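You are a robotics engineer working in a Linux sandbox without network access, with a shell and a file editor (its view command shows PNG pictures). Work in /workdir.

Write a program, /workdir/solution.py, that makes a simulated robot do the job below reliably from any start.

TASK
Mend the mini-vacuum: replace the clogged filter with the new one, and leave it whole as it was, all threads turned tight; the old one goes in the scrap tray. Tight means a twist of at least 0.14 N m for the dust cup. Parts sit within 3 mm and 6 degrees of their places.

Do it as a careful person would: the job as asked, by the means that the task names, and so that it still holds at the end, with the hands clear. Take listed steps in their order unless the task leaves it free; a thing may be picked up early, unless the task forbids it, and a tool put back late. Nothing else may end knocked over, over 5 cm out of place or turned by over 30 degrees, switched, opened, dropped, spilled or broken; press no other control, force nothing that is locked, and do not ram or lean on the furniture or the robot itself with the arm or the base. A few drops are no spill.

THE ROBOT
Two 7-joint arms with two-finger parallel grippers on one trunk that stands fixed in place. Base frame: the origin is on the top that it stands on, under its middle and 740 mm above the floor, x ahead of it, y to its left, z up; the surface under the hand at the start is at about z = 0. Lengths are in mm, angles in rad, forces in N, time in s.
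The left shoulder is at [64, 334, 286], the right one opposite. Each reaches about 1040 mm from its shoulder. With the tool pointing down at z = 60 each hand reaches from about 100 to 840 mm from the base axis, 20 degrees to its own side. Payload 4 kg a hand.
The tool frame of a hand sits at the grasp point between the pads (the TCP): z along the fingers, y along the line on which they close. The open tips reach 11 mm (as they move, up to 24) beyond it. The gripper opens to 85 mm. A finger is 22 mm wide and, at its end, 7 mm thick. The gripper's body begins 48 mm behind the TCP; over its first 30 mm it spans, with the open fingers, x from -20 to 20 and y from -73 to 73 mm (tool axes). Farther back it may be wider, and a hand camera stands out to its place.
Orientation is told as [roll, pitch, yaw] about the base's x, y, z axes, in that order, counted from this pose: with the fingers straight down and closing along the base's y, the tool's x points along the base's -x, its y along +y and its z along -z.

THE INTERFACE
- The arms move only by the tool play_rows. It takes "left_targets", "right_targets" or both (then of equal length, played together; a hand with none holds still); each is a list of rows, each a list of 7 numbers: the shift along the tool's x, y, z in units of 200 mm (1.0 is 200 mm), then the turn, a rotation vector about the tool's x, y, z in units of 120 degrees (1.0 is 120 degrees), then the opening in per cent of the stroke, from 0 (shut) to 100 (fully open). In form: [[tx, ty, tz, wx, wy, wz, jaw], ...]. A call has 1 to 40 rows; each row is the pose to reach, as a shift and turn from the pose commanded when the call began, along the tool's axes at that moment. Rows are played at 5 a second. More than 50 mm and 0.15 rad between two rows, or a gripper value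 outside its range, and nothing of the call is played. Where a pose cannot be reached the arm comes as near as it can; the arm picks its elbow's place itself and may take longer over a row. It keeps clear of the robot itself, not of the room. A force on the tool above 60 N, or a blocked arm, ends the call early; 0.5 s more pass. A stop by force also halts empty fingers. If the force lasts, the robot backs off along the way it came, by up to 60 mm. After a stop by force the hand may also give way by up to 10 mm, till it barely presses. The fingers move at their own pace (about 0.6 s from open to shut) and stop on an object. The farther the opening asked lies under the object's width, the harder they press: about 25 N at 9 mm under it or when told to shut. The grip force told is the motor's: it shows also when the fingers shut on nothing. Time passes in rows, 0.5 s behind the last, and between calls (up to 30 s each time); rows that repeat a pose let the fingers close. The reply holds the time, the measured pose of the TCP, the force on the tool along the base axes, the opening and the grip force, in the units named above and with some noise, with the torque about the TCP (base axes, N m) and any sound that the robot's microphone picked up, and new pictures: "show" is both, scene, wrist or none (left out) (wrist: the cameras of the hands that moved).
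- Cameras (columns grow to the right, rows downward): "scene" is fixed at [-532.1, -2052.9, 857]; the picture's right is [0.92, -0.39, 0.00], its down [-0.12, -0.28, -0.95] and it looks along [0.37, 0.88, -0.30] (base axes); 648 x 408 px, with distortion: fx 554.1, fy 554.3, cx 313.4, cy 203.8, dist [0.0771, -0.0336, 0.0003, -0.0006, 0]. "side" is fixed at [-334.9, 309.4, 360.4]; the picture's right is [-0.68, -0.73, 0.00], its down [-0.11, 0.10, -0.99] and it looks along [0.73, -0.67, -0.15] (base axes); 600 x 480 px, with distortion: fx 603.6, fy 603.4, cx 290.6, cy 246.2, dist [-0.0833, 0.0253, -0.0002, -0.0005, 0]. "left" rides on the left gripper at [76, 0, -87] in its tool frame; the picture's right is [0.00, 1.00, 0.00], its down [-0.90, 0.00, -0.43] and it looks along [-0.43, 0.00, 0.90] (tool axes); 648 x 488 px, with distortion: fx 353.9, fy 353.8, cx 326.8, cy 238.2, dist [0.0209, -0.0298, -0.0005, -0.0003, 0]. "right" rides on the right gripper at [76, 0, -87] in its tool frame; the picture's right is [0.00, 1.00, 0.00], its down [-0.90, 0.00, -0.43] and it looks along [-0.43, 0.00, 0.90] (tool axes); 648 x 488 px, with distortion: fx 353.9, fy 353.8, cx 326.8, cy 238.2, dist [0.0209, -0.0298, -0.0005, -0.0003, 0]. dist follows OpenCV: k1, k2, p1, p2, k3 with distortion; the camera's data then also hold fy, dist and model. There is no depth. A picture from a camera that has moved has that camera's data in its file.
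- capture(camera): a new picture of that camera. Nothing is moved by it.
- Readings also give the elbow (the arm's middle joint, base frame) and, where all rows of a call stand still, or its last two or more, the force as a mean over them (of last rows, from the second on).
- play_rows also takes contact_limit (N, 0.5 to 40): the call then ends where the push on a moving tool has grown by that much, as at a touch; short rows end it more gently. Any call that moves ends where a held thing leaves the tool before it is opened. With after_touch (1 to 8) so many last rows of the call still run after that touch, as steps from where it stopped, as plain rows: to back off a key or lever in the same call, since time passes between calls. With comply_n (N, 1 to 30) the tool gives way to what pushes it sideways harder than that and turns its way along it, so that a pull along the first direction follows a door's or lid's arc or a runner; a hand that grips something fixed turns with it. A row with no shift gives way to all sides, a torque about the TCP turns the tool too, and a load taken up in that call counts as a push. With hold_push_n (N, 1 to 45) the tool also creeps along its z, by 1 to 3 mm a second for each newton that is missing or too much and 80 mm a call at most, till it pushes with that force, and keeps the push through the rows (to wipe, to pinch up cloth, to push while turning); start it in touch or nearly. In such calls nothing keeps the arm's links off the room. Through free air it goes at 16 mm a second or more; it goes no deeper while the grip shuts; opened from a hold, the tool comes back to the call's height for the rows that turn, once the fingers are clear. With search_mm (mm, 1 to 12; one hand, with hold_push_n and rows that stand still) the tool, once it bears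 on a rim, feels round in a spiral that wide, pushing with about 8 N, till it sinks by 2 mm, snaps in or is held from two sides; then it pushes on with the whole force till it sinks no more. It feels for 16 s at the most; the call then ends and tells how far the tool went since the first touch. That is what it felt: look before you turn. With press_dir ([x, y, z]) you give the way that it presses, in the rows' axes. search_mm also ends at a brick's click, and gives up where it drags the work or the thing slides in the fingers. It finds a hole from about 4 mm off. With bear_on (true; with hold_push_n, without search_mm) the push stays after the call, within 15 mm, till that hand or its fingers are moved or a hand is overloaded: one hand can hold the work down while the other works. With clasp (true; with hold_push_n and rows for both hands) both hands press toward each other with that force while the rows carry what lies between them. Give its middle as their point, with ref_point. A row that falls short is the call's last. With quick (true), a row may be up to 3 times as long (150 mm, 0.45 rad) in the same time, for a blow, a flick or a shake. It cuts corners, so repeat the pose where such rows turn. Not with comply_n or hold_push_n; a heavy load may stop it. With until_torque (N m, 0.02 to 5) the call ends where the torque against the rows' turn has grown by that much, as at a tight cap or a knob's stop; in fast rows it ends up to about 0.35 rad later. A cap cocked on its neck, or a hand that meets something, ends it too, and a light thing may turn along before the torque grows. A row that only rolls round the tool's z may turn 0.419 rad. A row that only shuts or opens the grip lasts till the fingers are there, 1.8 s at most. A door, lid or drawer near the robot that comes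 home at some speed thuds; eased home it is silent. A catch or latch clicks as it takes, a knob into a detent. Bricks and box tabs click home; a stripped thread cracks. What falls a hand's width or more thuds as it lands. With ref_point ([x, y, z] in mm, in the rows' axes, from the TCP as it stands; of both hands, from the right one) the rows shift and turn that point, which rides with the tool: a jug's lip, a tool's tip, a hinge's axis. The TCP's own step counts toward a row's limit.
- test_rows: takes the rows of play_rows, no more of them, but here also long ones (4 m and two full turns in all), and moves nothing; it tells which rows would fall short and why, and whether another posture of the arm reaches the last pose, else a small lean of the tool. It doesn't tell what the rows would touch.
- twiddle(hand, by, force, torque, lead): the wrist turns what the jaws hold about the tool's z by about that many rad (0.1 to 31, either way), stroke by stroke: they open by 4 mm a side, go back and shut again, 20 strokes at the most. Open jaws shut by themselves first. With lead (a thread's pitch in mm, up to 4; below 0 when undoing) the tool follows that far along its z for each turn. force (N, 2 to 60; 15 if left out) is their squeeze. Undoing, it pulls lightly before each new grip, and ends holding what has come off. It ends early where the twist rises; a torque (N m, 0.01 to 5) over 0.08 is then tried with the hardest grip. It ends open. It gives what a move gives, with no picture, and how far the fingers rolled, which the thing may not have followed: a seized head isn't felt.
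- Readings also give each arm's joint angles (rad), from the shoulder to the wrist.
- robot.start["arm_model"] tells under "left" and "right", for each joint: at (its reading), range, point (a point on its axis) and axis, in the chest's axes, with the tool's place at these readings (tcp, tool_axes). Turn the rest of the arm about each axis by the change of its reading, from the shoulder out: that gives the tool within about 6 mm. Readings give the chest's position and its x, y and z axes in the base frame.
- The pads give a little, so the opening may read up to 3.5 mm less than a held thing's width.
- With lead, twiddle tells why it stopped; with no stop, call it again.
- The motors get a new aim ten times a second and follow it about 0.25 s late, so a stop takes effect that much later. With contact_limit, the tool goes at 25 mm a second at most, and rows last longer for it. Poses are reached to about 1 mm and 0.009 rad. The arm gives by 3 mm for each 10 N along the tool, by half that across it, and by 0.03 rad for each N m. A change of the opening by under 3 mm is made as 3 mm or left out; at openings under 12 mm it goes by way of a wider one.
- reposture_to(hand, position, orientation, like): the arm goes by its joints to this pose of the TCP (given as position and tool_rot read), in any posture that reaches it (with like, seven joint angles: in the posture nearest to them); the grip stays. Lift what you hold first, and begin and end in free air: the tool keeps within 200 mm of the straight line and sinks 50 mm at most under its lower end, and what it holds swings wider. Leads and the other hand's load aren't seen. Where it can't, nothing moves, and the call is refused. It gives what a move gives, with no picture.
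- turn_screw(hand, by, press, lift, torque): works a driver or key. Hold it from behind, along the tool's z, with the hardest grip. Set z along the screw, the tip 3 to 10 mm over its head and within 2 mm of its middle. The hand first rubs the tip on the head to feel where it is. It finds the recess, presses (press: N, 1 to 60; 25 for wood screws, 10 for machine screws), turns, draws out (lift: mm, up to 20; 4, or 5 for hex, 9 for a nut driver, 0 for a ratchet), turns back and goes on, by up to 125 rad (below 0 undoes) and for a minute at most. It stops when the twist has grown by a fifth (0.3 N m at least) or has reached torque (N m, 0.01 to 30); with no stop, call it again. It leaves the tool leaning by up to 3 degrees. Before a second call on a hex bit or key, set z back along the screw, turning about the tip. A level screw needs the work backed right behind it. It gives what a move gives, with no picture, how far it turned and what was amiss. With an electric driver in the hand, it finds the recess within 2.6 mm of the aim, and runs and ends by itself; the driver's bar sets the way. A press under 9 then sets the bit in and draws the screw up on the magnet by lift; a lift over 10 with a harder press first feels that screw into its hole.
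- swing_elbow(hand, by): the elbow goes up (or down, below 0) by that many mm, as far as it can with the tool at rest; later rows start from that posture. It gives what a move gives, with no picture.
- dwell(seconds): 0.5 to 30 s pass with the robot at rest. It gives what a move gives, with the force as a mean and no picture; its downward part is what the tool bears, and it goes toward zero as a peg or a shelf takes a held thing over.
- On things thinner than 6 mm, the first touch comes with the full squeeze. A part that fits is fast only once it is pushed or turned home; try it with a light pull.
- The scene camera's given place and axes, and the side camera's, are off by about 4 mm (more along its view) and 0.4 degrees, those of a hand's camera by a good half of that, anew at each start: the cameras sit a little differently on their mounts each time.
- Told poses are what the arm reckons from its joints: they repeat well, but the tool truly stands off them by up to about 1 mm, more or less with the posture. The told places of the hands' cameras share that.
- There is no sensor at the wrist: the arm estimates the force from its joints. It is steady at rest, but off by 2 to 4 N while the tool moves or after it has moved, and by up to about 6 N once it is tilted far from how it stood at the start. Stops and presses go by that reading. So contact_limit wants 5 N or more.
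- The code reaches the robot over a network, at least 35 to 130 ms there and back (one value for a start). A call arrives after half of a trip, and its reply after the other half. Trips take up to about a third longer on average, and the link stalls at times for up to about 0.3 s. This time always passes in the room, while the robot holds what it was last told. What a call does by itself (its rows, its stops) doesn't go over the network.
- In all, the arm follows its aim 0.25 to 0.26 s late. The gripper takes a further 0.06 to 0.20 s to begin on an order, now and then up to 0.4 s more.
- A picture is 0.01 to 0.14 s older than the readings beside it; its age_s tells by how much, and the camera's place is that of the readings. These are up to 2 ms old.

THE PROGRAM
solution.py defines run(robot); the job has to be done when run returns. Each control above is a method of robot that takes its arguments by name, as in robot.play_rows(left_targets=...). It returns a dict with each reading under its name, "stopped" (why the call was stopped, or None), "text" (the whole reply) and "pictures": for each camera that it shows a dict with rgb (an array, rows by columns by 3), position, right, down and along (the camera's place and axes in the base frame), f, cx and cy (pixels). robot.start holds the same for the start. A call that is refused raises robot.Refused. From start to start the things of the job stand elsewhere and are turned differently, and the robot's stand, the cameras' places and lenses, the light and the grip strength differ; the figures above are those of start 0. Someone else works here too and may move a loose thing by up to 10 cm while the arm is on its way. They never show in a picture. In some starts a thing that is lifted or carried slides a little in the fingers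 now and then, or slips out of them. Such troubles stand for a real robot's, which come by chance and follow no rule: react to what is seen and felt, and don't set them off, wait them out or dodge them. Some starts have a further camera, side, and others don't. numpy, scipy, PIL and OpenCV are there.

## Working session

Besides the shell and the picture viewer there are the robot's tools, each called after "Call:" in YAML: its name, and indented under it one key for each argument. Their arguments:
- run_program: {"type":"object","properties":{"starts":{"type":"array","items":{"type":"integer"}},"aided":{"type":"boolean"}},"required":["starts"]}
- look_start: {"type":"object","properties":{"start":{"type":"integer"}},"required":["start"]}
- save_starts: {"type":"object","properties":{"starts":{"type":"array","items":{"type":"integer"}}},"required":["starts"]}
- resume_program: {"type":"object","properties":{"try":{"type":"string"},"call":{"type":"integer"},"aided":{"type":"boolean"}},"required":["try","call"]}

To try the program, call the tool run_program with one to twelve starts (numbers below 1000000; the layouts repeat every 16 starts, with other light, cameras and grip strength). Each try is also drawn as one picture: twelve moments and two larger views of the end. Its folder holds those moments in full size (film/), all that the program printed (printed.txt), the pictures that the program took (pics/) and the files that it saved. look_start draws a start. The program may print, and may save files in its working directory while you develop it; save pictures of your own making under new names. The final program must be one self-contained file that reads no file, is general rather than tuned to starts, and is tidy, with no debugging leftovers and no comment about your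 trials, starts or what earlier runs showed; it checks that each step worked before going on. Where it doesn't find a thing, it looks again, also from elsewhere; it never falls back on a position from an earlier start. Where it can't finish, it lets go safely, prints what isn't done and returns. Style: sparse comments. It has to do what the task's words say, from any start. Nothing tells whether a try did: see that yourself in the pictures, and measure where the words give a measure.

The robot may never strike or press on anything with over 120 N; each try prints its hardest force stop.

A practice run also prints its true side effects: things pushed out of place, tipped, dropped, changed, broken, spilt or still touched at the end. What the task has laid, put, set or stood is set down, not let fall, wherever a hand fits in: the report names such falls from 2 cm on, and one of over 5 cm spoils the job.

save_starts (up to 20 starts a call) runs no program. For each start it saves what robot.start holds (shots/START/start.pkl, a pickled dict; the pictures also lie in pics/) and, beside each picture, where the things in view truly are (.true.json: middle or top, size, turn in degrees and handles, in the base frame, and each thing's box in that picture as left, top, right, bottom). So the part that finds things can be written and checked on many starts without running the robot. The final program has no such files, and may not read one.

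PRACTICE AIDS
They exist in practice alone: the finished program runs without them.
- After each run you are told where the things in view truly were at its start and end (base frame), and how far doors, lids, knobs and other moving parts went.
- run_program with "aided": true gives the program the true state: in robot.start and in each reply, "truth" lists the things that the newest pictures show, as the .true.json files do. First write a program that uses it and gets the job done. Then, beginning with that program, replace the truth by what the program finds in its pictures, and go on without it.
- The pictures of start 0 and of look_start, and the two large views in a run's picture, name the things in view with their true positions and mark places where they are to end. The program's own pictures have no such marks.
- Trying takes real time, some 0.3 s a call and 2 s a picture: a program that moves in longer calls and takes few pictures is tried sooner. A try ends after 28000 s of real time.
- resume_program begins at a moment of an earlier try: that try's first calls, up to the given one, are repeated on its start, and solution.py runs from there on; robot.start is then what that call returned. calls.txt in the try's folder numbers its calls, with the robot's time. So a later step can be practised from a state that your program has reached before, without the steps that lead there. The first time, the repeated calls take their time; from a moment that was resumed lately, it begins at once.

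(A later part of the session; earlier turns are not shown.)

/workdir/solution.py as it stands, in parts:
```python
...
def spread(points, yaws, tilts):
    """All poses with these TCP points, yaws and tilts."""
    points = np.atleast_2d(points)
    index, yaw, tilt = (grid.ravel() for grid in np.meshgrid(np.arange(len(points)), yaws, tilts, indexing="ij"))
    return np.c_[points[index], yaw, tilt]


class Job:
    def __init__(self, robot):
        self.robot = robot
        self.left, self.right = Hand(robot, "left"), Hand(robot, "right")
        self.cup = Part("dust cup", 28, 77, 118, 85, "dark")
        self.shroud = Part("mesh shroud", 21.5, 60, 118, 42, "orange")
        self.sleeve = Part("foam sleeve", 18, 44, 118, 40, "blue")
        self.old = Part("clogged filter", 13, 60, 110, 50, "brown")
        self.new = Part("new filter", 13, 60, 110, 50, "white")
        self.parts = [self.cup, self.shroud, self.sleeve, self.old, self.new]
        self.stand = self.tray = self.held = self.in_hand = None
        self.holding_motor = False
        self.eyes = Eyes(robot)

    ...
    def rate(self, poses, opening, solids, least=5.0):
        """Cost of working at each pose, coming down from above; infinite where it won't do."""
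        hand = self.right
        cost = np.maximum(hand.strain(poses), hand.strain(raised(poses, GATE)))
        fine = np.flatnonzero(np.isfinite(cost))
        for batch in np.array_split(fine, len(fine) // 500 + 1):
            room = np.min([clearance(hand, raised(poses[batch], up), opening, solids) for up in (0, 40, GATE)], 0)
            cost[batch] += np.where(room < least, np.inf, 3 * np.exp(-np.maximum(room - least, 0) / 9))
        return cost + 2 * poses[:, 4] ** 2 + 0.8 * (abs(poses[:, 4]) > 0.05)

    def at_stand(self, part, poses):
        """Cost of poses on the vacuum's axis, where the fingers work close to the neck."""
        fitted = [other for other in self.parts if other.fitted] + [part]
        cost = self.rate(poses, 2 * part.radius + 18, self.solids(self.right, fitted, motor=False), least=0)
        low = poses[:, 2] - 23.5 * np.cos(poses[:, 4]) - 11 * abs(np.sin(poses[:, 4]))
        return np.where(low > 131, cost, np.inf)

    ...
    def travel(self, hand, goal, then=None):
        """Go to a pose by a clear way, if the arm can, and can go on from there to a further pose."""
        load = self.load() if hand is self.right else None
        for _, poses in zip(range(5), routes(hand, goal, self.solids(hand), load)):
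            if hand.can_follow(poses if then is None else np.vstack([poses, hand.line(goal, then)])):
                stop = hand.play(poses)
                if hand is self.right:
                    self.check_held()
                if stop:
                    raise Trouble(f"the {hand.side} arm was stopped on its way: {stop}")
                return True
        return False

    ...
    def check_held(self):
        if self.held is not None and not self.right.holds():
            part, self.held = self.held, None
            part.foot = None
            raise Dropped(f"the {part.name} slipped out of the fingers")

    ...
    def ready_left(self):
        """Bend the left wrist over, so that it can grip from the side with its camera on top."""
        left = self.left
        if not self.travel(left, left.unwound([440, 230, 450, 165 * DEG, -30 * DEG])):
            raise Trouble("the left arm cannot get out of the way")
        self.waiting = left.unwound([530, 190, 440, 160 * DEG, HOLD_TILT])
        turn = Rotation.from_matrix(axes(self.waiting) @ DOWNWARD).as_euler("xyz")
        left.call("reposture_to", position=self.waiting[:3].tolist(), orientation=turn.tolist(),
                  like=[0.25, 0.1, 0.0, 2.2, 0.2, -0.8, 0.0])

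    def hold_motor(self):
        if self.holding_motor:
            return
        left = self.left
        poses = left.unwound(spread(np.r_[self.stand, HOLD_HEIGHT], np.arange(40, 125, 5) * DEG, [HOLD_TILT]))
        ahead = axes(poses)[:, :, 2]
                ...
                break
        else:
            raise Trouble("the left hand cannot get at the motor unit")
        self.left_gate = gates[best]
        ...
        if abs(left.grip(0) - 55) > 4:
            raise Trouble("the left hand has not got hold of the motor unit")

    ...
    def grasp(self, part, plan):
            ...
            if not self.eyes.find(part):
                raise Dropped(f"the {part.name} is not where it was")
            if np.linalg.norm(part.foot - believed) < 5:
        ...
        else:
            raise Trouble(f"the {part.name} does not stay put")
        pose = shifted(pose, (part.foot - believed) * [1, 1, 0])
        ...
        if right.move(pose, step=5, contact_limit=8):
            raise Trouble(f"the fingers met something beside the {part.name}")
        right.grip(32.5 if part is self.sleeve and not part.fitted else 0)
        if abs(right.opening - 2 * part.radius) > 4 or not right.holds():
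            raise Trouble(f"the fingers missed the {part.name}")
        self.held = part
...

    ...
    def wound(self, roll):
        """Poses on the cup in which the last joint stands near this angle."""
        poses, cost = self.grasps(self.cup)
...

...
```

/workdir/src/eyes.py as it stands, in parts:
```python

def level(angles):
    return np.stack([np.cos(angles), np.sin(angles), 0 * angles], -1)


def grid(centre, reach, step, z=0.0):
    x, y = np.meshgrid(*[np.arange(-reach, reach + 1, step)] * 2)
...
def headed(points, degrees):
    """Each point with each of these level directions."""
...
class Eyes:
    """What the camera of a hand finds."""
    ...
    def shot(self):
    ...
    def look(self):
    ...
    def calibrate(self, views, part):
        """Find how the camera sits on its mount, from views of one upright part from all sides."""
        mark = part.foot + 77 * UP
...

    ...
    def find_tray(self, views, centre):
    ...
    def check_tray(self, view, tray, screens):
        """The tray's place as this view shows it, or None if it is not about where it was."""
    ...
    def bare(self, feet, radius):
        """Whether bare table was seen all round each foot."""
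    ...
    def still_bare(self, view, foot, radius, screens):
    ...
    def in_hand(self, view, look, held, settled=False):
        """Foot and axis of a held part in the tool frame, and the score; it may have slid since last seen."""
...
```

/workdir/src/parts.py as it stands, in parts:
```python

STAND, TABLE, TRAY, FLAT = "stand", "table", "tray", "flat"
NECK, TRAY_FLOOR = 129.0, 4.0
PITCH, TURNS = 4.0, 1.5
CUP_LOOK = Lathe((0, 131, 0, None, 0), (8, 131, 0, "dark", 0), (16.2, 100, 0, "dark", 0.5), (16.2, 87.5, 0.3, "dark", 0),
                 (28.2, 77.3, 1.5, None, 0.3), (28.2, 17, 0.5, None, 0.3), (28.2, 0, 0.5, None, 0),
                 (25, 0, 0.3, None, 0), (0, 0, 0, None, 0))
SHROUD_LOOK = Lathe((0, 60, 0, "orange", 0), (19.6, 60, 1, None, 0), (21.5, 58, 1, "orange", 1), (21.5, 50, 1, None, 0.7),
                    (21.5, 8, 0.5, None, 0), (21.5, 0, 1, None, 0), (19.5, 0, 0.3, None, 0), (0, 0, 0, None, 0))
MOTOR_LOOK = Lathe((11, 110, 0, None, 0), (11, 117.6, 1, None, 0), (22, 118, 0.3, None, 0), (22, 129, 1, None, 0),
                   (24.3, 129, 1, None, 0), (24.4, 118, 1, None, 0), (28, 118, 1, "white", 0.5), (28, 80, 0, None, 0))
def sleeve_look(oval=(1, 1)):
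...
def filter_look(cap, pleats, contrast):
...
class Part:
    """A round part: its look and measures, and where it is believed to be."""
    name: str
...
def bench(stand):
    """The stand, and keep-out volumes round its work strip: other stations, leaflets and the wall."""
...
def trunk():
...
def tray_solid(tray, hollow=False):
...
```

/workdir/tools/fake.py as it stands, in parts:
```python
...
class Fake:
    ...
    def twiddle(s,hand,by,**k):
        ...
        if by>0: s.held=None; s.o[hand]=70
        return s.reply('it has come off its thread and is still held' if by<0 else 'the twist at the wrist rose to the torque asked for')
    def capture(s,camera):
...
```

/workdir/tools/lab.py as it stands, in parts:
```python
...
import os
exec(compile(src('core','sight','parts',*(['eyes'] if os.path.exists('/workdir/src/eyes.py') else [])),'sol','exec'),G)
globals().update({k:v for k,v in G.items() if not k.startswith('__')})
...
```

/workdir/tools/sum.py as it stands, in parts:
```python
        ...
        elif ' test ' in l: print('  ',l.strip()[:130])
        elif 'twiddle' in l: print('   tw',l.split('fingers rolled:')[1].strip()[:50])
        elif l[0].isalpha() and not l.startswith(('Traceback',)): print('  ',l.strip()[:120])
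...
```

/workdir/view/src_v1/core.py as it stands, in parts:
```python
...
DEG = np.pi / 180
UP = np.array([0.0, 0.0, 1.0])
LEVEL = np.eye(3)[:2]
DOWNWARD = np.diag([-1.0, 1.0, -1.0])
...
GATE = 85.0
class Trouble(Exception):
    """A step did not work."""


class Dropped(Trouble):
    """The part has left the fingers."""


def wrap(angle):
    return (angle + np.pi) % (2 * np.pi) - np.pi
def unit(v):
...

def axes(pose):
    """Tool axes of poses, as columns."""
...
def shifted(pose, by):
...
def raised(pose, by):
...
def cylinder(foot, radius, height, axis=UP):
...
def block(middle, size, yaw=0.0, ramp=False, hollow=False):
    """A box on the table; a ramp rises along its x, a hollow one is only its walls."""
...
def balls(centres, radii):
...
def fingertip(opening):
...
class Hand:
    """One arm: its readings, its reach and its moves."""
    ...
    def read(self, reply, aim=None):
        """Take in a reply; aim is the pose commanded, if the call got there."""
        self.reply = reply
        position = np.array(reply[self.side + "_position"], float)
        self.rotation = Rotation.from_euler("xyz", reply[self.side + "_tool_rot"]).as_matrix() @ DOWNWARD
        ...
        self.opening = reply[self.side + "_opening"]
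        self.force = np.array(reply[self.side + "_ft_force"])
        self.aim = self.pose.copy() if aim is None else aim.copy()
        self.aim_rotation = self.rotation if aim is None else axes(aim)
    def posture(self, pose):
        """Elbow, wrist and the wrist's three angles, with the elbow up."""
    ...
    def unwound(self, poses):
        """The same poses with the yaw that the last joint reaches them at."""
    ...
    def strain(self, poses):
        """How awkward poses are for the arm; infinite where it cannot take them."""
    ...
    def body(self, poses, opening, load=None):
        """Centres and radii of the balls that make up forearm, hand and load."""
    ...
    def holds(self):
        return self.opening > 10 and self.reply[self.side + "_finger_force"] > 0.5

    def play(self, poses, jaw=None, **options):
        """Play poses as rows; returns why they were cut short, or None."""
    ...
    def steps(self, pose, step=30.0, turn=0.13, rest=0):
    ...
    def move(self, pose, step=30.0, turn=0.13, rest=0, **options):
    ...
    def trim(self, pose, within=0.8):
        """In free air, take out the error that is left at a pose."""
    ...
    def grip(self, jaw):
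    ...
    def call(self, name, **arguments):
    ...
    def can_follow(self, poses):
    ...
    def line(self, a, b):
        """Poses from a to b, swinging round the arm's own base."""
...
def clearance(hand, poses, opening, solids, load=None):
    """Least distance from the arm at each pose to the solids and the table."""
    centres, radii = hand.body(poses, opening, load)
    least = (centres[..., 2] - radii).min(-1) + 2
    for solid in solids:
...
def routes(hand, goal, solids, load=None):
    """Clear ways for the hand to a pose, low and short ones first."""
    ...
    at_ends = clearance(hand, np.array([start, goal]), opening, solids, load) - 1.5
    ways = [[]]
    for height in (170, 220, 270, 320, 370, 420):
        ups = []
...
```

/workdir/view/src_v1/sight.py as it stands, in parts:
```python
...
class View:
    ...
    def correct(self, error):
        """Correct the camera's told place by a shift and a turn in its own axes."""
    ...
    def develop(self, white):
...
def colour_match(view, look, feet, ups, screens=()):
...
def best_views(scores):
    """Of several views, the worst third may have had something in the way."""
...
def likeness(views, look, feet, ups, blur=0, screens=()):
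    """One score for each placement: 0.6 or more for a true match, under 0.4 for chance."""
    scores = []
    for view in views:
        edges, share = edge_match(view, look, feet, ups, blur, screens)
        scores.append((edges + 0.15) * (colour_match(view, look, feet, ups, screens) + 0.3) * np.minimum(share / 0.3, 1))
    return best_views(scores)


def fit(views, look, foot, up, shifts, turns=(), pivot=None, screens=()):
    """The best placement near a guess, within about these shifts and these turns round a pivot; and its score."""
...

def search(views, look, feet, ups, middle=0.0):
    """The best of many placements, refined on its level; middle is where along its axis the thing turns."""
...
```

View /workdir/view/a.png

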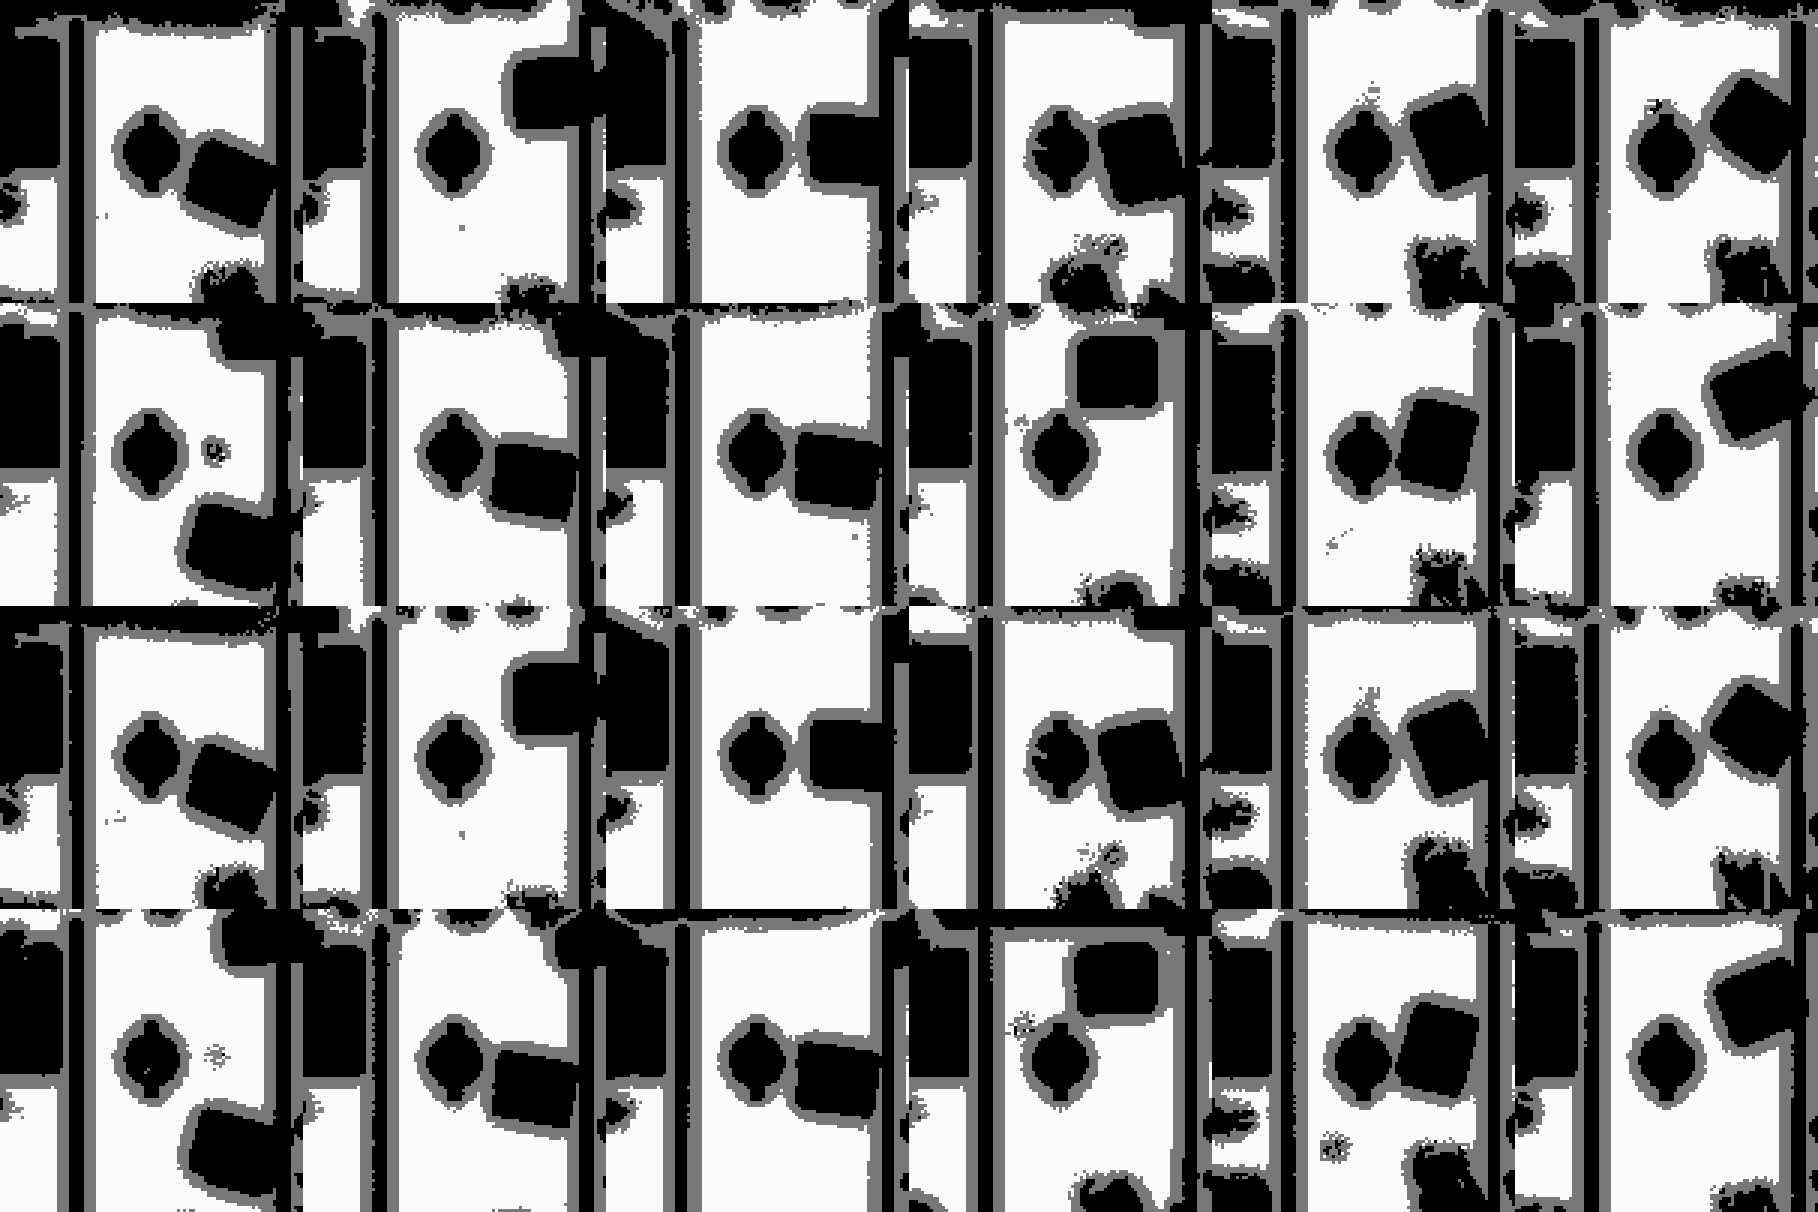

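```bash
cd /workdir
python3 - <<'E'
import re
p='/workdir/src/core.py'; s=open(p).read()
s=s.replace('''class Dropped(Trouble):
    """The part has left the fingers."""


''','')
s=s.replace('''        return self.opening > 10 and self.reply[self.side + "_finger_force"] > 0.5
''','''        return self.opening > 8
''')
s=s.replace("        self.reply = reply\n","")
s=s.replace('''        self.force = np.array(reply[self.side + "_ft_force"])\n''','')
s=s.replace('''    ways = [[]]
    for height in (170, 220, 270, 320, 370, 420):''','''    ways = [[]] if np.linalg.norm((goal - start)[:2]) < 80 or min(start[2], goal[2]) > 190 else []
    for height in (190, 230, 270, 320, 370, 420):''')
s=s.replace("least = (centres[..., 2] - radii).min(-1) + 2","least = (centres[..., 2] - radii).min(-1) + 3")
s=s.replace('''def axes(pose):''','''def level(angles):
    return np.stack([np.cos(angles), np.sin(angles), 0 * angles], -1)


def axes(pose):''')
open(p,'w').write(s)
p='/workdir/src/eyes.py'; s=open(p).read()
s=s.replace('''def level(angles):
    return np.stack([np.cos(angles), np.sin(angles), 0 * angles], -1)


''','')
s=s.replace('''            for view in views:
                view.correct(self.error)

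''','''            for view in views:
                view.correct(self.error)
        return likeness(views, part.look, part.foot[None], UP[None])[0]

''')
s=s.replace('''of one upright part from all sides."""''','''of one upright part from all sides; returns its score."""''')
open(p,'w').write(s)
p='/workdir/src/sight.py'; s=open(p).read()
i=s.index('def search(')
s=s[:i]+'''def across(axis):
    """Two directions square to an axis and to each other."""
    return np.linalg.svd(axis[None])[2][1:]


def search(views, look, feet, ups, middle=0.0, screens=(), free=False):
    """The best of many placements, refined on its level or freely; middle is where along its axis the thing turns."""
    ups = np.broadcast_to(ups, feet.shape)
    batches = np.array_split(np.arange(len(feet)), len(feet) // 4000 + 1)
    hues = np.concatenate([best_views([colour_match(view, look, feet[i], ups[i]) for view in views]) for i in batches])
    keep = np.argsort(-hues)[:4000]
    keep = keep[hues[keep] > 0.25]
    found = [(None, None, 0.0)]
    if len(keep):
        feet, ups = feet[keep], ups[keep]
        scores = likeness(views, look, feet, ups, 1.5)
        for _ in range(3 if free else 8):
            best = np.argmax(scores)
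            if scores[best] < 0.4 * found[-1][2] or scores[best] <= 0:
                break
            turns = 0.2 * across(ups[best]) if free else [0.15 * UP] if abs(ups[best, 2]) < 0.9 else []
            found.append(fit(views, look, feet[best], ups[best], 5 * np.eye(3)[:2 + free], turns,
                             feet[best] + middle * ups[best], screens))
            found.sort(key=lambda placement: placement[2])
            scores[(np.linalg.norm(feet - feet[best], axis=1) < 12) & (ups @ ups[best] > 0.9)] = 0
    return found[-1]
'''
open(p,'w').write(s)
p='/workdir/src/parts.py'; s=open(p).read()
s=s.replace('''STAND, TABLE, TRAY, FLAT = "stand", "table", "tray", "flat"''','''STAND, TABLE, FLAT, TRAY, HAND, PERCHED = "stand", "table", "flat", "tray", "hand", "perched"''')
s=s.replace('''and where it is believed to be."""''','''and where it was last seen; without a place it has to be sought."""''')
open(p,'w').write(s)
E
cat > src/plan.py <<'E'


YAWS = np.arange(0, 360, 6) * DEG
TILTS = np.array([0, 10, -10, 20, -20, 30, -30, 40, -40, 50, -50]) * DEG
PICK_UP_TILT = -50 * DEG


def spread(points, yaws, tilts):
    """All poses with these TCP points, yaws and tilts."""
    points = np.atleast_2d(points)
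    index, yaw, tilt = (each.ravel() for each in np.meshgrid(np.arange(len(points)), yaws, tilts, indexing="ij"))
    return np.c_[points[index], yaw, tilt]


def slant(in_hand):
    """The tilt of the hand at which a part, held that way, is upright."""
    return np.arctan2(-in_hand[1][0], -in_hand[1][2])


def carrying(feet, yaws, in_hand, lean=0.0):
    """Poses that bring the foot of a held part to these points, with its axis leaning this far toward the yaws."""
    poses = np.c_[feet, yaws, np.full(len(feet), wrap(slant(in_hand) - lean))]
    poses[:, :3] -= axes(poses) @ in_hand[0]
    return poses


def tip_height(poses, opening):
    return poses[..., 2] - fingertip(opening) * np.cos(poses[..., 4]) - 11 * abs(np.sin(poses[..., 4]))


class Planner:
    """What is known of the workplace, and the choice of poses in it."""

    def __init__(self, robot):
        self.left, self.right = Hand(robot, "left"), Hand(robot, "right")
        self.eyes = Eyes(robot, self.right)
        self.cup = Part("dust cup", CUP_LOOK, 28, 86, 118, 85, nozzle=45)
        self.shroud = Part("mesh shroud", SHROUD_LOOK, 21.5, 60, 118, 42)
        self.sleeve = Part("foam sleeve", sleeve_look(), 17.5, 44, 118, 40)
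        self.old = Part("clogged filter", filter_look("tan", "brown", 1), 13, 60, 110, 50)
        self.new = Part("new filter", filter_look("white", "pale", 0.7), 13, 60, 110, 50)
        self.parts = [self.cup, self.shroud, self.sleeve, self.old, self.new]
        self.stand = self.tray = self.held = self.in_hand = None
        self.taken_spots = []

    def settle(self, part, foot, axis):
        """Note where a part is and what it rests on."""
        if part is self.sleeve and axis[2] < -0.5:
            foot, axis = foot + part.height * axis, -axis
        part.foot, part.axis = foot, axis
        if axis[2] > 0.99 and np.linalg.norm(foot[:2] - self.stand) < 6 and abs(foot[2] - part.seat) < 3.5:
            part.place, part.foot, part.axis = STAND, np.r_[foot[:2], part.seat], UP
        elif part.middle[2] > part.length / 2 + 12:
            part.place = PERCHED
        elif self.tray is not None and tray_solid(self.tray)(part.middle * [1, 1, 0]) < -10:
            part.place = TRAY
        else:
            part.place = TABLE

    def things(self, without=(), motor=True):
        """The solids of the vacuum, the tray and the parts."""
        foot = np.r_[self.stand, 0]
        found = [cylinder(foot, 24, NECK), cylinder(foot, 28, 118)] if motor else []
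        if self.tray is not None:
            found.append(tray_solid(self.tray, hollow=True))
        return found + [solid for part in self.parts if part.place and part not in without for solid in part.solids()]

    def solids(self, hand, without=(), other_arm=True, motor=True):
        """All that a hand has to keep clear of."""
        other = self.left if hand is self.right else self.right
        found = trunk() + [cylinder(hand.shoulder * [1, 1, 0], 57, 330)]
        if other_arm:
            found.append(balls(*other.body(other.pose, other.opening)))
        if self.stand is None:
            return found + [block((400, -200), (500, 900, 268))]
        return found + bench(self.stand) + self.taken_spots + self.things([self.held, *without], motor)

    def rate(self, poses, opening, solids, least=5.0):
        """Cost of working at each pose, coming down from above; infinite where it won't do."""
        hand = self.right
        cost = np.maximum(hand.strain(poses), hand.strain(raised(poses, GATE)))
        cost[abs(poses[:, 4]) > 62 * DEG] = np.inf
        fine = np.flatnonzero(np.isfinite(cost))
        for batch in np.array_split(fine, len(fine) // 500 + 1):
            room = np.min([clearance(hand, raised(poses[batch], up), opening, solids) for up in (0, 40, GATE)], 0)
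            cost[batch] += np.where(room < least, np.inf, 3 * np.exp(-np.maximum(room - least, 0) / 9))
        return cost + 2 * poses[:, 4] ** 2 + 0.8 * (abs(poses[:, 4]) > 0.1)

    def rate_on_stand(self, part, poses):
        """Cost of poses on the vacuum's axis, where the fingers work close to the neck."""
        stack = [other for other in self.parts if other.place == STAND] + [part]
        cost = self.rate(poses, part.gape, self.solids(self.right, stack, motor=False), least=0)
        return np.where(tip_height(poses, 2 * part.radius) > NECK + 1, cost, np.inf)

    def grasps(self, part):
        """Poses to grip a part at, with their cost."""
        rise = part.axis[2]
        heading = np.arctan2(part.axis[1], part.axis[0])
        yaws = YAWS if abs(rise) > 0.99 else [heading, heading + np.pi]
        along = part.grip if rise > 0.6 else part.height - part.grip if rise < -0.6 else 0.65 * part.height
        poses = spread(part.foot + along * part.axis, yaws, [0] if part is self.cup and part.place == STAND else TILTS)
        back = -axes(poses)[:, :, 2]
        aside = np.c_[unit(back - (back @ part.axis)[:, None] * part.axis), np.zeros((len(poses), 2))]
        if rise > 0.6:
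            shallow = (poses + 7 * aside)[poses[:, 4] > 0.5]
            extra, poses = np.r_[np.zeros(len(poses)), np.full(len(shallow), 1.5)], np.vstack([poses, shallow])
        else:
            extra, poses = 0, poses + max(27 - part.radius, 8) * aside
        poses[:, :3] -= self.eyes.off_centre * axes(poses)[:, :, 1]
        poses = self.right.unwound(poses)
        if np.linalg.norm(part.middle[:2] - self.stand) < 25:
            cost = self.rate_on_stand(part, poses)
        else:
            cost = self.rate(poses, part.gape, self.solids(self.right, [part]), least=5 if rise > 0.99 else 2)
        return poses, np.where(clearance(self.right, poses, part.gape, part.solids()) > 0, cost + extra, np.inf)

    def free_spots(self, part, reach):
        """Spots of bare table with this much room, and how much each would crowd what is needed later."""
        spots = grid(self.stand + (10, -30), 182, 14)
        apart = np.min([solid(spots + 8 * UP) for solid in self.solids(self.right, [part])], 0)
        apart = np.minimum(apart, tray_solid(self.tray)(spots)) - reach
        keep = (apart > 14) & self.eyes.bare(spots, reach + 2)
        spots, crowding = spots[keep], 2 * np.exp(-apart[keep] / 20)
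        needed = [(other.foot, 9 if other is self.new else 3) for other in self.parts if other.place and other is not part]
        for place, weight in needed + [(self.tray, 5)]:
            crowding += weight * np.exp(-np.linalg.norm(spots[:, :2] - place[:2], axis=1) / 55)
        return spots, crowding

    def placings(self, part, place, in_hand):
        """Poses that set a part, held that way, down in a place, with their cost."""
        hand, yaws, least = self.right, YAWS, 5
        lean = 90 * DEG * np.round(slant(in_hand) / (90 * DEG)) if place == TRAY and abs(slant(in_hand)) > 1 else 0.0
        if place == STAND:
            spots, extra = np.r_[self.stand, part.seat][None], [0]
        elif place == TRAY:
            offsets = np.array([(x, y) for x in (0, -14, 14, -27, 27) for y in (0, -16, 16) if not lean or abs(x) + abs(y) < 15])
            spots = np.r_[self.tray[:2], TRAY_FLOOR] + offsets @ level(self.tray[2] + np.array([0, np.pi / 2]))
            extra = np.linalg.norm(offsets, axis=1) / 30
        else:
            spots, extra = self.free_spots(part, part.radius if place == TABLE else part.length / 2)
            yaws, least = YAWS[::4], 10 if place == TABLE else 2
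            lean = 0.0 if place == TABLE else np.copysign(90 * DEG, slant(in_hand))
        spots, yaws, extra = np.repeat(spots, len(yaws), 0), np.tile(yaws, len(spots)), np.repeat(extra, len(yaws))
        ups = np.sin(lean) * level(yaws) + np.cos(lean) * UP
        feet = spots + (part.radius * abs(np.sin(lean)) + part.length / 2 * abs(np.cos(lean))) * UP - part.length / 2 * ups
        poses = hand.unwound(carrying(feet, yaws, in_hand, lean))
        if place == STAND:
            return poses, self.rate_on_stand(part, poses)
        solids = self.solids(hand, [part])
        if place == FLAT:
            again = np.c_[feet + 0.65 * part.height * ups + 14 * UP, np.arctan2(ups[:, 1], ups[:, 0]), 0 * yaws + PICK_UP_TILT]
            extra = extra + self.rate(hand.unwound(again), part.gape, solids)
        return poses, self.rate(poses, part.gape, solids, least) + extra

    def choose_grasp(self, part, place):
        """Grasps with their cost, which includes that of setting the part down in its next place."""
        poses, cost = self.grasps(part)
        tools = axes(poses)
        feet, ups = np.einsum("nij,ni->nj", tools, part.foot - poses[:, :3]), part.axis @ tools
        kinds = np.unique(np.c_[feet[:, ::2] / 4, ups[:, ::2] * 12].round() + 0.0, axis=0, return_inverse=True)[1].ravel()
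        total, tried = np.full(len(poses), np.inf), set()
        for i in np.argsort(cost):
            if np.isinf(cost[i]) or np.isfinite(total).any() and cost[i] > cost[total.argmin()] + 1.5:
                break
            if kinds[i] not in tried:
                tried.add(kinds[i])
                same = kinds == kinds[i]
                total[same] = cost[same] + self.placings(part, place, (feet[i], ups[i]))[1].min(initial=np.inf)
        return poses, total

    def resting(self, part, centre):
        """Placements on the table or in the tray in which a part may be: upright, upside down, lying."""
        solids = self.solids(self.right, [part], other_arm=False)
        for step, axis in ((4, UP), (4, -UP), (7, None)):
            spots = grid(centre, 280, step)
            spots = spots[np.min([solid(spots + part.radius * UP) for solid in solids], 0) > 0.3 * part.radius]
            if self.tray is not None:
                spots[tray_solid(self.tray)(spots) < 0, 2] = TRAY_FLOOR
            if axis is None:
                spots, ways = headed(spots + part.radius * UP, np.arange(0, 360, 15))
                yield spots - part.length / 2 * ways, ways
            else:
                yield spots + part.length * (axis[2] < 0) * UP, axis

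    def perching(self, part):
        """Placements on top of the motor unit, straight or askew."""
        dice = np.random.default_rng(2)
        ups = unit(UP + dice.normal(size=(20000, 3)) * dice.uniform(0, 0.5, (20000, 1)))
        feet = np.c_[self.stand + dice.normal(size=(20000, 2)) * 6, part.seat + dice.uniform(0, 60, 20000)]
        return feet, ups
E
cat > src/job.py <<'E'


WORK_AREA = np.array([290.0, -250.0])
HOLD_HEIGHT, HOLD_TILT, HOLD_SHORT = 102.0, -78 * DEG, 7.0
THREAD = 2 * np.pi * TURNS
TORQUE = 0.25
LIGHT_GRIP = 32.5


class Job(Planner):
    def __init__(self, robot):
        super().__init__(robot)
        self.gate = self.gape = self.mishaps = 0
        self.held_look = self.waiting = self.left_gate = None

    # ---- moving

    def travel(self, hand, goal, then=None):
        """Go to a pose by a clear way, if the arm can, and can go on from there to a further pose."""
        load = self.held.load(*self.in_hand) if self.held and hand is self.right else None
        for _, poses in zip(range(5), routes(hand, goal, self.solids(hand), load)):
            if hand.can_follow(poses if then is None else np.vstack([poses, hand.line(goal, then)])):
                if hand is self.right:
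                    self.gate = 0
                stop = hand.play(poses)
                self.check_held()
                if stop:
                    raise Trouble(f"the {hand.side} arm was stopped on its way: {stop}")
                return True
        return False

    def go_above(self, poses, cost, sighting=False):
        """Go above the best of these poses that can be reached; for sighting, so that the camera sees past the load."""
        cost = cost.copy()
        for _ in range(8):
            if not np.isfinite(cost).any():
                break
            best = poses[np.argmin(cost)]
            gate = shifted(best, GATE * UP + sighting * (30 - 40 * best[4]) * level(best[3]))
            if self.travel(self.right, gate, then=best):
                self.gate = gate[2]
                return best
            cost += 2 * np.exp(-np.linalg.norm((poses - best) / [30, 30, 30, 0.4, 0.2], axis=1))
            cost[(poses == best).all(1)] = np.inf
        raise Trouble("there is no clear way for the right hand")

    def rise(self):
        if self.right.aim[2] < self.gate - 1:
            self.right.move(raised(self.right.aim, self.gate - self.right.aim[2]), step=12)
        self.check_held()

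    def check_held(self):
        if self.held and not self.right.holds():
            self.lose_held()

    def lose_held(self):
        part, self.held = self.held, None
        part.place, part.foot = None, self.right.pose[:3]
        raise Trouble(f"the {part.name} slipped out of the fingers")

    # ---- looking

    def overview(self, centre):
        """Views of a place from high up and from four sides."""
        hand, views = self.right, []
        reach = centre - hand.shoulder[:2]
        yaws = np.arctan2(reach[1], reach[0]) + np.array([40, 130, 220, 310]) * DEG
        poses = hand.unwound(np.c_[np.r_[centre, 380] - 80 * level(yaws), yaws, np.zeros(4)])
        hand.jaw = hand.jaw if self.held else 85
        for pose in poses[::-1 if hand.posture(hand.aim)[4] > 0 else 1]:
            if self.travel(hand, pose):
                views.append(self.eyes.shot())
        return self.eyes.develop(views) if len(views) > 1 else []

    def rounds(self, centre):
        """Overviews of a place, then of the places round it."""
        for shift in ((0, 0), (0, -130), (0, 130), (130, 0), (-100, 0)):
            views = self.overview(centre + shift)
            if views:
                yield centre + shift, views

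    def survey(self):
        cup, eyes = self.cup, self.eyes
        for centre, views in self.rounds(WORK_AREA):
            cup.foot = search(views, cup.look, grid(centre, 250, 5, cup.seat), UP)[0]
            if cup.foot is not None and eyes.calibrate(views, cup) > 0.42:
                break
        else:
            raise Trouble("the vacuum is not to be seen")
        self.stand = cup.foot[:2]
        if np.linalg.norm(self.stand - centre) > 120:
            centre, views = self.stand, self.overview(self.stand) or views
        self.settle(cup, cup.foot, UP)
        close = []
        for roll in (1.6, -0.5, -2.6):
            self.go_above(*self.wound(roll))
            close.append(eyes.look())
        eyes.calibrate(views + close, cup)
        self.stand, eyes.table_views = cup.foot[:2], views
        for part in (cup, self.shroud, self.sleeve, self.old):
            self.settle(part, np.r_[self.stand, part.seat], UP)
        self.tray = eyes.find_tray(views, centre)
        if self.tray is None:
            self.seek_tray()
        if not self.find(self.new, views, centre):
            self.seek(self.new)

    def seek_tray(self):
        for centre, views in self.rounds(self.stand):
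            self.tray = self.eyes.find_tray(views, centre)
            if self.tray is not None:
                return
        raise Trouble("the scrap tray is not to be seen")

    def find(self, part, views, centre):
        """Search views for a part, however it has come to rest."""
        screens, found = self.things([part]), []
        for feet, ups in self.resting(part, centre):
            found.append(search(views, part.look, feet, ups, part.length / 2, screens))
            if part.foot is None and found[0][2] > 0.62:
                break
        else:
            found.append(search(views, part.look, *self.perching(part), part.length / 2, screens, free=True))
        foot, axis, score = max(found, key=lambda placement: placement[2])
        if 0.25 < score < 0.62:
            askew = fit(views, part.look, foot, axis, 6 * np.eye(3), 0.25 * across(axis), foot + part.length / 2 * axis, screens)
            if askew[2] > score + 0.1:
                foot, axis, score = askew
        if score > 0.42:
            self.settle(part, foot, axis)
        return score > 0.42

    def seek(self, part):
        last = self.stand if part.foot is None else part.foot[:2]
        for centre, views in self.rounds(self.stand + np.clip((last - self.stand) / 2, -60, 60)):
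            tray = self.eyes.find_tray(views, centre)
            self.tray = self.tray if tray is None else tray
            if self.find(part, views, centre):
                return
        raise Stranded(f"the {part.name} is not to be seen")

    def locate(self, part, views, height=0.0):
        """Make sure that a part is about where it is believed to be, to within this height, and note just where."""
        shifts = np.diag([6, 6, height]) if height else 6 * LEVEL
        turns = [0.12 * UP] if abs(part.axis[2]) < 0.9 else []
        foot, axis, score = fit(views, part.look, part.foot, part.axis, shifts, turns, part.middle, self.things([part]))
        if score < 0.4:
            part.place = None
            raise Trouble(f"the {part.name} is not where it was")
        self.settle(part, foot, axis)

    def watch_held(self, settled=False):
        """See how the part sits in the fingers."""
        part, view = self.held, self.eyes.look()
        self.in_hand, score = self.eyes.in_hand(view, self.held_look, self.in_hand, settled)
        if score < 0.3 and self.right.jaw:
            self.lose_held()
        part.foot, part.axis = view.tcp + view.tool @ self.in_hand[0], view.tool @ self.in_hand[1]
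        return view

    def sight_seat(self, view):
        """Where the held part's foot has to go, as the same view shows it: the sleeve follows the filter."""
        part = self.held
        if part is self.sleeve:
            self.locate(self.new, [view], 3)
            return np.r_[self.new.foot[:2], part.seat]
        foot, _, score = fit([view], MOTOR_LOOK, np.r_[self.stand, 0], UP, np.diag([4, 4, 3]), screens=self.things(motor=False))
        return np.r_[foot[:2] if score > 0.3 else self.stand, part.seat]

    # ---- the left hand

    def ready_left(self):
        """Bend the left wrist over, so that it can grip from the side with its camera on top."""
        left = self.left
        if not self.travel(left, left.unwound([440, 230, 450, 165 * DEG, -30 * DEG])):
            raise Trouble("the left arm cannot get out of the way")
        self.waiting = left.unwound([530, 190, 440, 160 * DEG, HOLD_TILT])
        turn = Rotation.from_matrix(axes(self.waiting) @ DOWNWARD).as_euler("xyz")
        left.call("reposture_to", position=self.waiting[:3].tolist(), orientation=turn.tolist(),
                  like=[0.25, 0.1, 0.0, 2.2, 0.2, -0.8, 0.0])

    def hold_motor(self):
        if self.left_gate is not None:
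            return
        left = self.left
        poses = left.unwound(spread(np.r_[self.stand, HOLD_HEIGHT], np.arange(40, 125, 5) * DEG, [HOLD_TILT]))
        ahead = axes(poses)[:, :, 2]
        poses[:, :3] -= HOLD_SHORT * ahead
        gates = poses - np.c_[40 * ahead - 45 * UP, np.zeros((len(poses), 2))]
        solids = self.solids(left, [part for part in self.parts if part.place == STAND], other_arm=False, motor=False)
        room = np.min([clearance(left, poses + share * (gates - poses), 85, solids) for share in (0, 0.5, 1)], 0)
        cost = left.strain(poses) + np.exp(-room / 8) + (poses[:, 3] - 70 * DEG) ** 2
        for best in np.argsort(cost)[:4]:
            if room[best] > -2 and self.travel(left, gates[best], then=poses[best]):
                break
        else:
            raise Trouble("the left hand cannot get at the motor unit")
        self.left_gate = gates[best]
        if left.move(poses[best], step=5, rest=1, contact_limit=10):
            raise Trouble("the left hand met something beside the motor unit")
        left.trim(poses[best])
        if abs(left.grip(0) - 55) > 4:
            raise Trouble("the left hand has not got hold of the motor unit")

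    def release_motor(self):
        if self.left_gate is not None:
            gate, self.left_gate = self.left_gate, None
            self.left.grip(85)
            self.left.move(gate, step=15)
            self.travel(self.left, self.waiting)

    # ---- the right hand

    def grasp(self, part, plan):
        right = self.right
        right.jaw = self.gape = part.gape
        for _ in range(4):
            pose = self.go_above(*plan())
            middle, axis = part.middle, part.axis
            self.locate(part, [self.eyes.look()])
            if np.linalg.norm(part.middle - middle) < 5 and part.axis @ axis > 0.997:
                break
        else:
            raise Trouble(f"the {part.name} does not stay put")
        pose = shifted(pose, part.middle - middle)
        if right.move(raised(pose, 42), step=5, contact_limit=10) or right.move(pose, step=5, contact_limit=8):
            raise Trouble(f"the fingers met something beside the {part.name}")
        # Foam squashes unless the filter is inside it.
        soft = part is self.sleeve and part.place != STAND
        if abs(right.grip(LIGHT_GRIP if soft else 0) - 2 * part.radius) > 5:
            part.place = None
            raise Trouble(f"the fingers missed the {part.name}")
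        foot, axis = (part.foot - right.pose[:3]) @ right.rotation, part.axis @ right.rotation
        self.in_hand = np.array([foot[0], self.eyes.off_centre, foot[2]]), unit(axis * [1, 0, 1])
        self.held, self.held_look = part, sleeve_look((1, 0.93)) if soft else part.look
        part.place, part.spin = HAND, part.spin - right.pose[3]

    def comes_free(self):
        stop = self.right.move(raised(self.right.aim, 15), step=5, contact_limit=12)
        self.check_held()
        return not stop

    def lift(self):
        if not self.comes_free():
            name = self.held.name
            self.let_go()
            raise Trouble(f"the {name} is stuck")
        self.rise()
        self.watch_held()
        self.eyes.offsets.append(self.in_hand[0][1])

    def let_go(self):
        part, right = self.held, self.right
        part.spin += right.pose[3]
        foot, axis = right.pose[:3] + right.rotation @ self.in_hand[0], right.rotation @ self.in_hand[1]
        right.grip(part.gape)
        self.held = None
        self.settle(part, foot, axis)
        self.rise()

    def lower(self, pose):
        """Set the held part down on the table or in the tray."""
        right = self.right
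        if not right.move(raised(pose, 12), step=5, contact_limit=10):
            right.move(raised(pose, -2 if right.jaw else -8), step=2, contact_limit=6)
        self.check_held()
        return right.pose[2] - pose[2] < 9

    def insert(self, pose):
        """Lower the held part along the vacuum's axis into its seat."""
        part, right = self.held, self.right
        right.move(raised(pose, GATE), rest=1)
        clear = raised(pose, (NECK + 8 if part is self.new else 184) - part.seat)
        right.move(clear, step=5, rest=1, contact_limit=10)
        right.trim(clear)
        if right.jaw:
            return self.slip_over(pose)
        right.move(raised(pose, -6), step=3, contact_limit=6)
        self.check_held()
        if right.pose[2] - pose[2] > 2.5:
            right.play(np.array([right.aim] * 2), hold_push_n=8, search_mm=4)
            self.check_held()
        return right.pose[2] - pose[2] < 3.5

    def slip_over(self, pose):
        """The lightly held sleeve gives way in the fingers if it lands on the filter's cap, so look part way down."""
        right, before = self.right, self.in_hand
        poses = right.steps(raised(pose, 40), step=2)
        poses[:-2, :3] += min(self.mishaps, 2) * level(np.arange(len(poses) - 2) * 1.6)
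        right.play(poses, contact_limit=6)
        self.watch_held()
        if np.linalg.norm(self.in_hand[0] - before[0]) > 5:
            return False
        right.move(raised(pose, -1), step=4, contact_limit=6)
        return right.pose[2] - pose[2] < 10

    def put(self, place):
        part = self.held
        planned = self.go_above(*self.placings(part, place, self.in_hand), sighting=place == STAND)
        foot, axis = planned[:3] + axes(planned) @ self.in_hand[0], axes(planned) @ self.in_hand[1]
        lean, spot = slant(self.in_hand) - planned[4], (foot + part.length / 2 * axis) * [1, 1, 0]
        view = self.watch_held()
        if place == STAND:
            foot = self.sight_seat(view)
        elif place == TRAY:
            self.tray = self.eyes.check_tray(view, self.tray, part.solids())
            if self.tray is None:
                raise Trouble("the scrap tray is not where it was")
        pose = carrying(foot[None], planned[3:4], self.in_hand, lean)[0]
        if place == STAND:
            if tip_height(pose, self.right.opening) < NECK - 1 or not self.insert(pose):
                raise Trouble(f"the {part.name} does not go home")
        elif not ((place == TRAY or self.eyes.still_bare(view, spot, part.radius + 2, part.solids())) and self.lower(pose)):
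            self.taken_spots.append(cylinder(spot, 20, 60))
            raise Trouble(f"something is in the way of the {part.name}")
        self.let_go()
        part.foot, part.axis = foot, axis if abs(axis[2]) < 0.9 else np.sign(axis[2]) * UP
        self.locate(part, [self.eyes.look()], 9 if place == STAND and part is not self.cup else 0)

    def set_aside(self):
        self.rise()
        self.put(TABLE if abs(slant(self.in_hand)) < 55 * DEG else FLAT)

    def advance(self, part, place):
        """Take a part to a place; one that has fallen over is first stood up, or laid so that it can be."""
        if part.axis[2] < 0.6 and place != TRAY:
            place = TABLE
        if np.isinf(self.choose_grasp(part, place)[1]).all():
            place = TABLE if part.axis[2] > 0.6 else FLAT
        self.grasp(part, lambda: self.choose_grasp(part, place))
        self.lift()
        self.put(place)

    def recover(self, trouble):
        """After a mishap, get the right hand clear; gives up after many."""
        self.mishaps += 1
        if isinstance(trouble, Stranded) or self.mishaps > 10:
            raise trouble
        print(f"Trying again: {trouble}.")
        if not self.held and self.gate:
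            self.right.grip(self.gape)
        try:
            self.rise()
        except Trouble as further:
            self.recover(further)

    def arrange(self, *goals):
        """Bring parts to their places in this order, going back to any that turns out not to be there."""
        for _ in range(len(goals) + 20):
            try:
                if self.tray is None:
                    self.seek_tray()
                if self.held:
                    self.set_aside()
                self.release_motor()
                left = [(part, place) for part, place in goals if part.place != place]
                if not left:
                    return
                part, place = left[0]
                if part.place is None:
                    self.seek(part)
                else:
                    self.advance(part, place)
            except Trouble as trouble:
                self.recover(trouble)
        raise Stranded("the parts do not stay where they are put")

    # ---- the thread

    def wound(self, roll):
        """Poses on the cup in which the last joint stands near this angle."""
        poses, cost = self.grasps(self.cup)
        return poses, np.where(np.isinf(cost), np.inf, abs(self.right.posture(poses)[4] - roll))

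    def take_cup(self, roll):
        """Hold the motor unit and grip the cup on it."""
        self.hold_motor()
        self.grasp(self.cup, lambda: self.wound(roll))
        axis, (foot, _) = self.cup.foot, self.in_hand
        self.watch_held(settled=True)
        self.eyes.offsets.append(self.in_hand[0][1])
        self.in_hand = np.array([foot[0], self.eyes.off_centre, foot[2]]), -UP
        self.cup.foot, self.cup.axis = axis, UP

    def twist(self, angle, pitch, **options):
        """Turn the held cup about its axis, stroke by stroke; returns the angle turned."""
        cup, right, way, turned = self.cup, self.right, np.sign(angle), 0.0

        def helix(by, pitch):
            angles = np.linspace(0, by, int(abs(by) / 0.3) + 2)[1:]
            feet = cup.foot + angles[:, None] * pitch / (2 * np.pi) * UP
            return carrying(feet, right.aim[3] + angles, self.in_hand)

        while abs(angle - turned) > DEG:
            begin, room = right.aim[3], 2.7 - way * right.posture(right.aim)[4]
            if room < min(1, abs(angle - turned)):
                right.grip(68)
                right.play(helix(-way * min(5.4 - room, abs(angle - turned) + 1), 0))
                right.grip(0)
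                cup.spin += begin - right.aim[3]
                continue
            stop = right.play(helix(way * min(room, abs(angle - turned)), pitch), **options)
            turned += right.aim[3] - begin
            cup.foot = cup.foot + (right.aim[3] - begin) * pitch / (2 * np.pi) * UP
            if stop:
                break
        return turned

    def unscrew(self):
        """Ends with the cup free in the right hand, or fallen from it."""
        cup, angle = self.cup, THREAD + 50 * DEG
        while True:
            try:
                self.take_cup(-2.6)
                angle = max(angle - self.twist(angle, PITCH), np.pi)
                cup.seat = CUP_SEAT + PITCH * TURNS
                if not self.comes_free():
                    self.let_go()
                    self.settle(cup, np.r_[self.stand, cup.seat], UP)
                    raise Trouble("the dust cup is still on its thread")
                self.rise()
                self.watch_held()
                return
            except Trouble as trouble:
                self.recover(trouble)
                self.release_motor()
                if cup.place is None:
                    self.seek(cup)
                if cup.place != STAND:
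                    return

    def screw_on(self):
        """Returns whether the thread ran its length and came tight."""
        cup, right = self.cup, self.right
        self.take_cup(-2.6)
        cup.foot = cup.foot - UP
        # Turning back first lets the thread's fixed length end with the nozzle pointing as it did.
        self.twist((THREAD - 2 * DEG - cup.spin - right.pose[3]) % (2 * np.pi), 0)
        turned = -self.twist(45 * DEG - THREAD, PITCH, until_torque=0.3)
        reply = right.call("twiddle", by=14, force=25, lead=PITCH, torque=TORQUE)
        turned += reply["fingers rolled"]
        self.let_go()
        cup.seat, cup.spin = CUP_SEAT, 0.0
        self.settle(cup, np.r_[self.stand, cup.seat], UP)
        return "rose to the torque" in (reply["stopped"] or "") and turned > THREAD - 90 * DEG

    def close_up(self):
        cup = self.cup
        while True:
            self.arrange((cup, STAND))
            try:
                tight = self.screw_on()
                self.release_motor()
                views = self.overview(self.stand)
                self.locate(cup, views, 6)
                if tight and cup.place == STAND:
                    return views
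                self.settle(cup, np.r_[self.stand, cup.seat], UP)
                self.recover(Trouble("the dust cup has not come down tight"))
                self.unscrew()
            except Trouble as trouble:
                self.recover(trouble)

    # ---- the job

    def mend(self):
        cup, shroud, sleeve, old, new = self.parts
        self.ready_left()
        self.survey()
        self.unscrew()
        self.arrange((cup, TABLE), (shroud, TABLE), (sleeve, TABLE), (old, TRAY))
        self.arrange((new, STAND), (sleeve, STAND), (shroud, STAND))
        views = self.close_up()
        try:
            self.locate(old, views)
        except Trouble as trouble:
            self.recover(trouble)
        self.arrange((old, TRAY))
        self.retire()

    def retire(self):
        """Leave both hands empty, open and clear."""
        for step in (lambda: self.held and self.set_aside(), lambda: self.held and self.put_down_anyhow(), self.clear_right,
                     self.release_motor):
            try:
                step()
            except (Trouble, self.right.robot.Refused):
                pass

    def put_down_anyhow(self):
        self.right.move(raised(self.right.aim, 20 - self.right.aim[2]), step=4, contact_limit=6)
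        self.let_go()

    def clear_right(self):
        if self.gate:
            self.right.grip(self.gape)
        self.gate = 330
        self.rise()


def run(robot):
    job = Job(robot)
    try:
        job.mend()
        print("Done: the new filter is in, the dust cup is tight and the old filter is in the scrap tray.")
    except (Trouble, robot.Refused) as trouble:
        job.retire()
        print(f"Not finished, because {trouble}.")
        for part in job.parts:
            print(f"The {part.name} is at: {part.place or 'unknown'}.")
E
python3 - <<'E'
p='/workdir/src/core.py'; s=open(p).read()
s=s.replace('''    """A step did not work."""
''','''    """A step did not work."""


class Stranded(Trouble):
    """Trying again would not help."""
''')
open(p,'w').write(s)
p='/workdir/src/parts.py'; s=open(p).read()
s=s.replace("NECK, TRAY_FLOOR = 129.0, 4.0","CUP_SEAT, NECK, TRAY_FLOOR = 118.0, 129.0, 4.0")
open(p,'w').write(s)
p='/workdir/src/plan.py'; s=open(p).read()
s=s.replace("CUP_LOOK, 28, 86, 118, 85","CUP_LOOK, 28, 86, CUP_SEAT, 85")
open(p,'w').write(s)
E
cat > build.sh <<'E'
#!/bin/bash
# build.sh dev|final
cd /workdir/src
case $1 in
 dev) cat core.py sight.py parts.py eyes.py plan.py job.py dev.py ;;
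 final) cat core.py sight.py parts.py eyes.py plan.py job.py ;;
esac > ../solution.py
python3 -c "import ast;ast.parse(open('/workdir/solution.py').read())" && wc -l ../solution.py
E
sed -i "s/src('core','sight','parts',.*)),'sol'/src('core','sight','parts','eyes','plan','job'),'sol'/" tools/lab.py; grep -n "exec(compile" tools/lab.py; grep -rn "fingers rolled" runs/014_start0/*.txt | head -3; grep -n "keys" runs/*/printed.txt | head
```

```text
7:exec(compile(src('core','sight','parts','eyes','plan','job'),'sol','exec'),G)
runs/014_start0/printed.txt:31:       ['fingers rolled: 9.233', 'strokes: 5', 'stopped: the twist at the wrist rose to the torque asked for']
runs/002_start0/printed.txt:1:dict_keys(['stopped', 'text', 't', 'left_position', 'left_tool_rot', 'left_ft_force', 'left_ft_torque', 'left_opening', 'left_finger_force', 'left_joint angles', 'left_elbow', 'right_position', 'right_tool_rot', 'right_ft_force', 'right_ft_torque', 'right_opening', 'right_finger_force', 'right_joint angles', 'right_elbow', 'chest position', 'chest axes', 'truth', 'pictures', 'arm_model'])
runs/002_start0/printed.txt:5:dict_keys(['stopped', 'text', 'taken', 'truth', 'pictures'])
```

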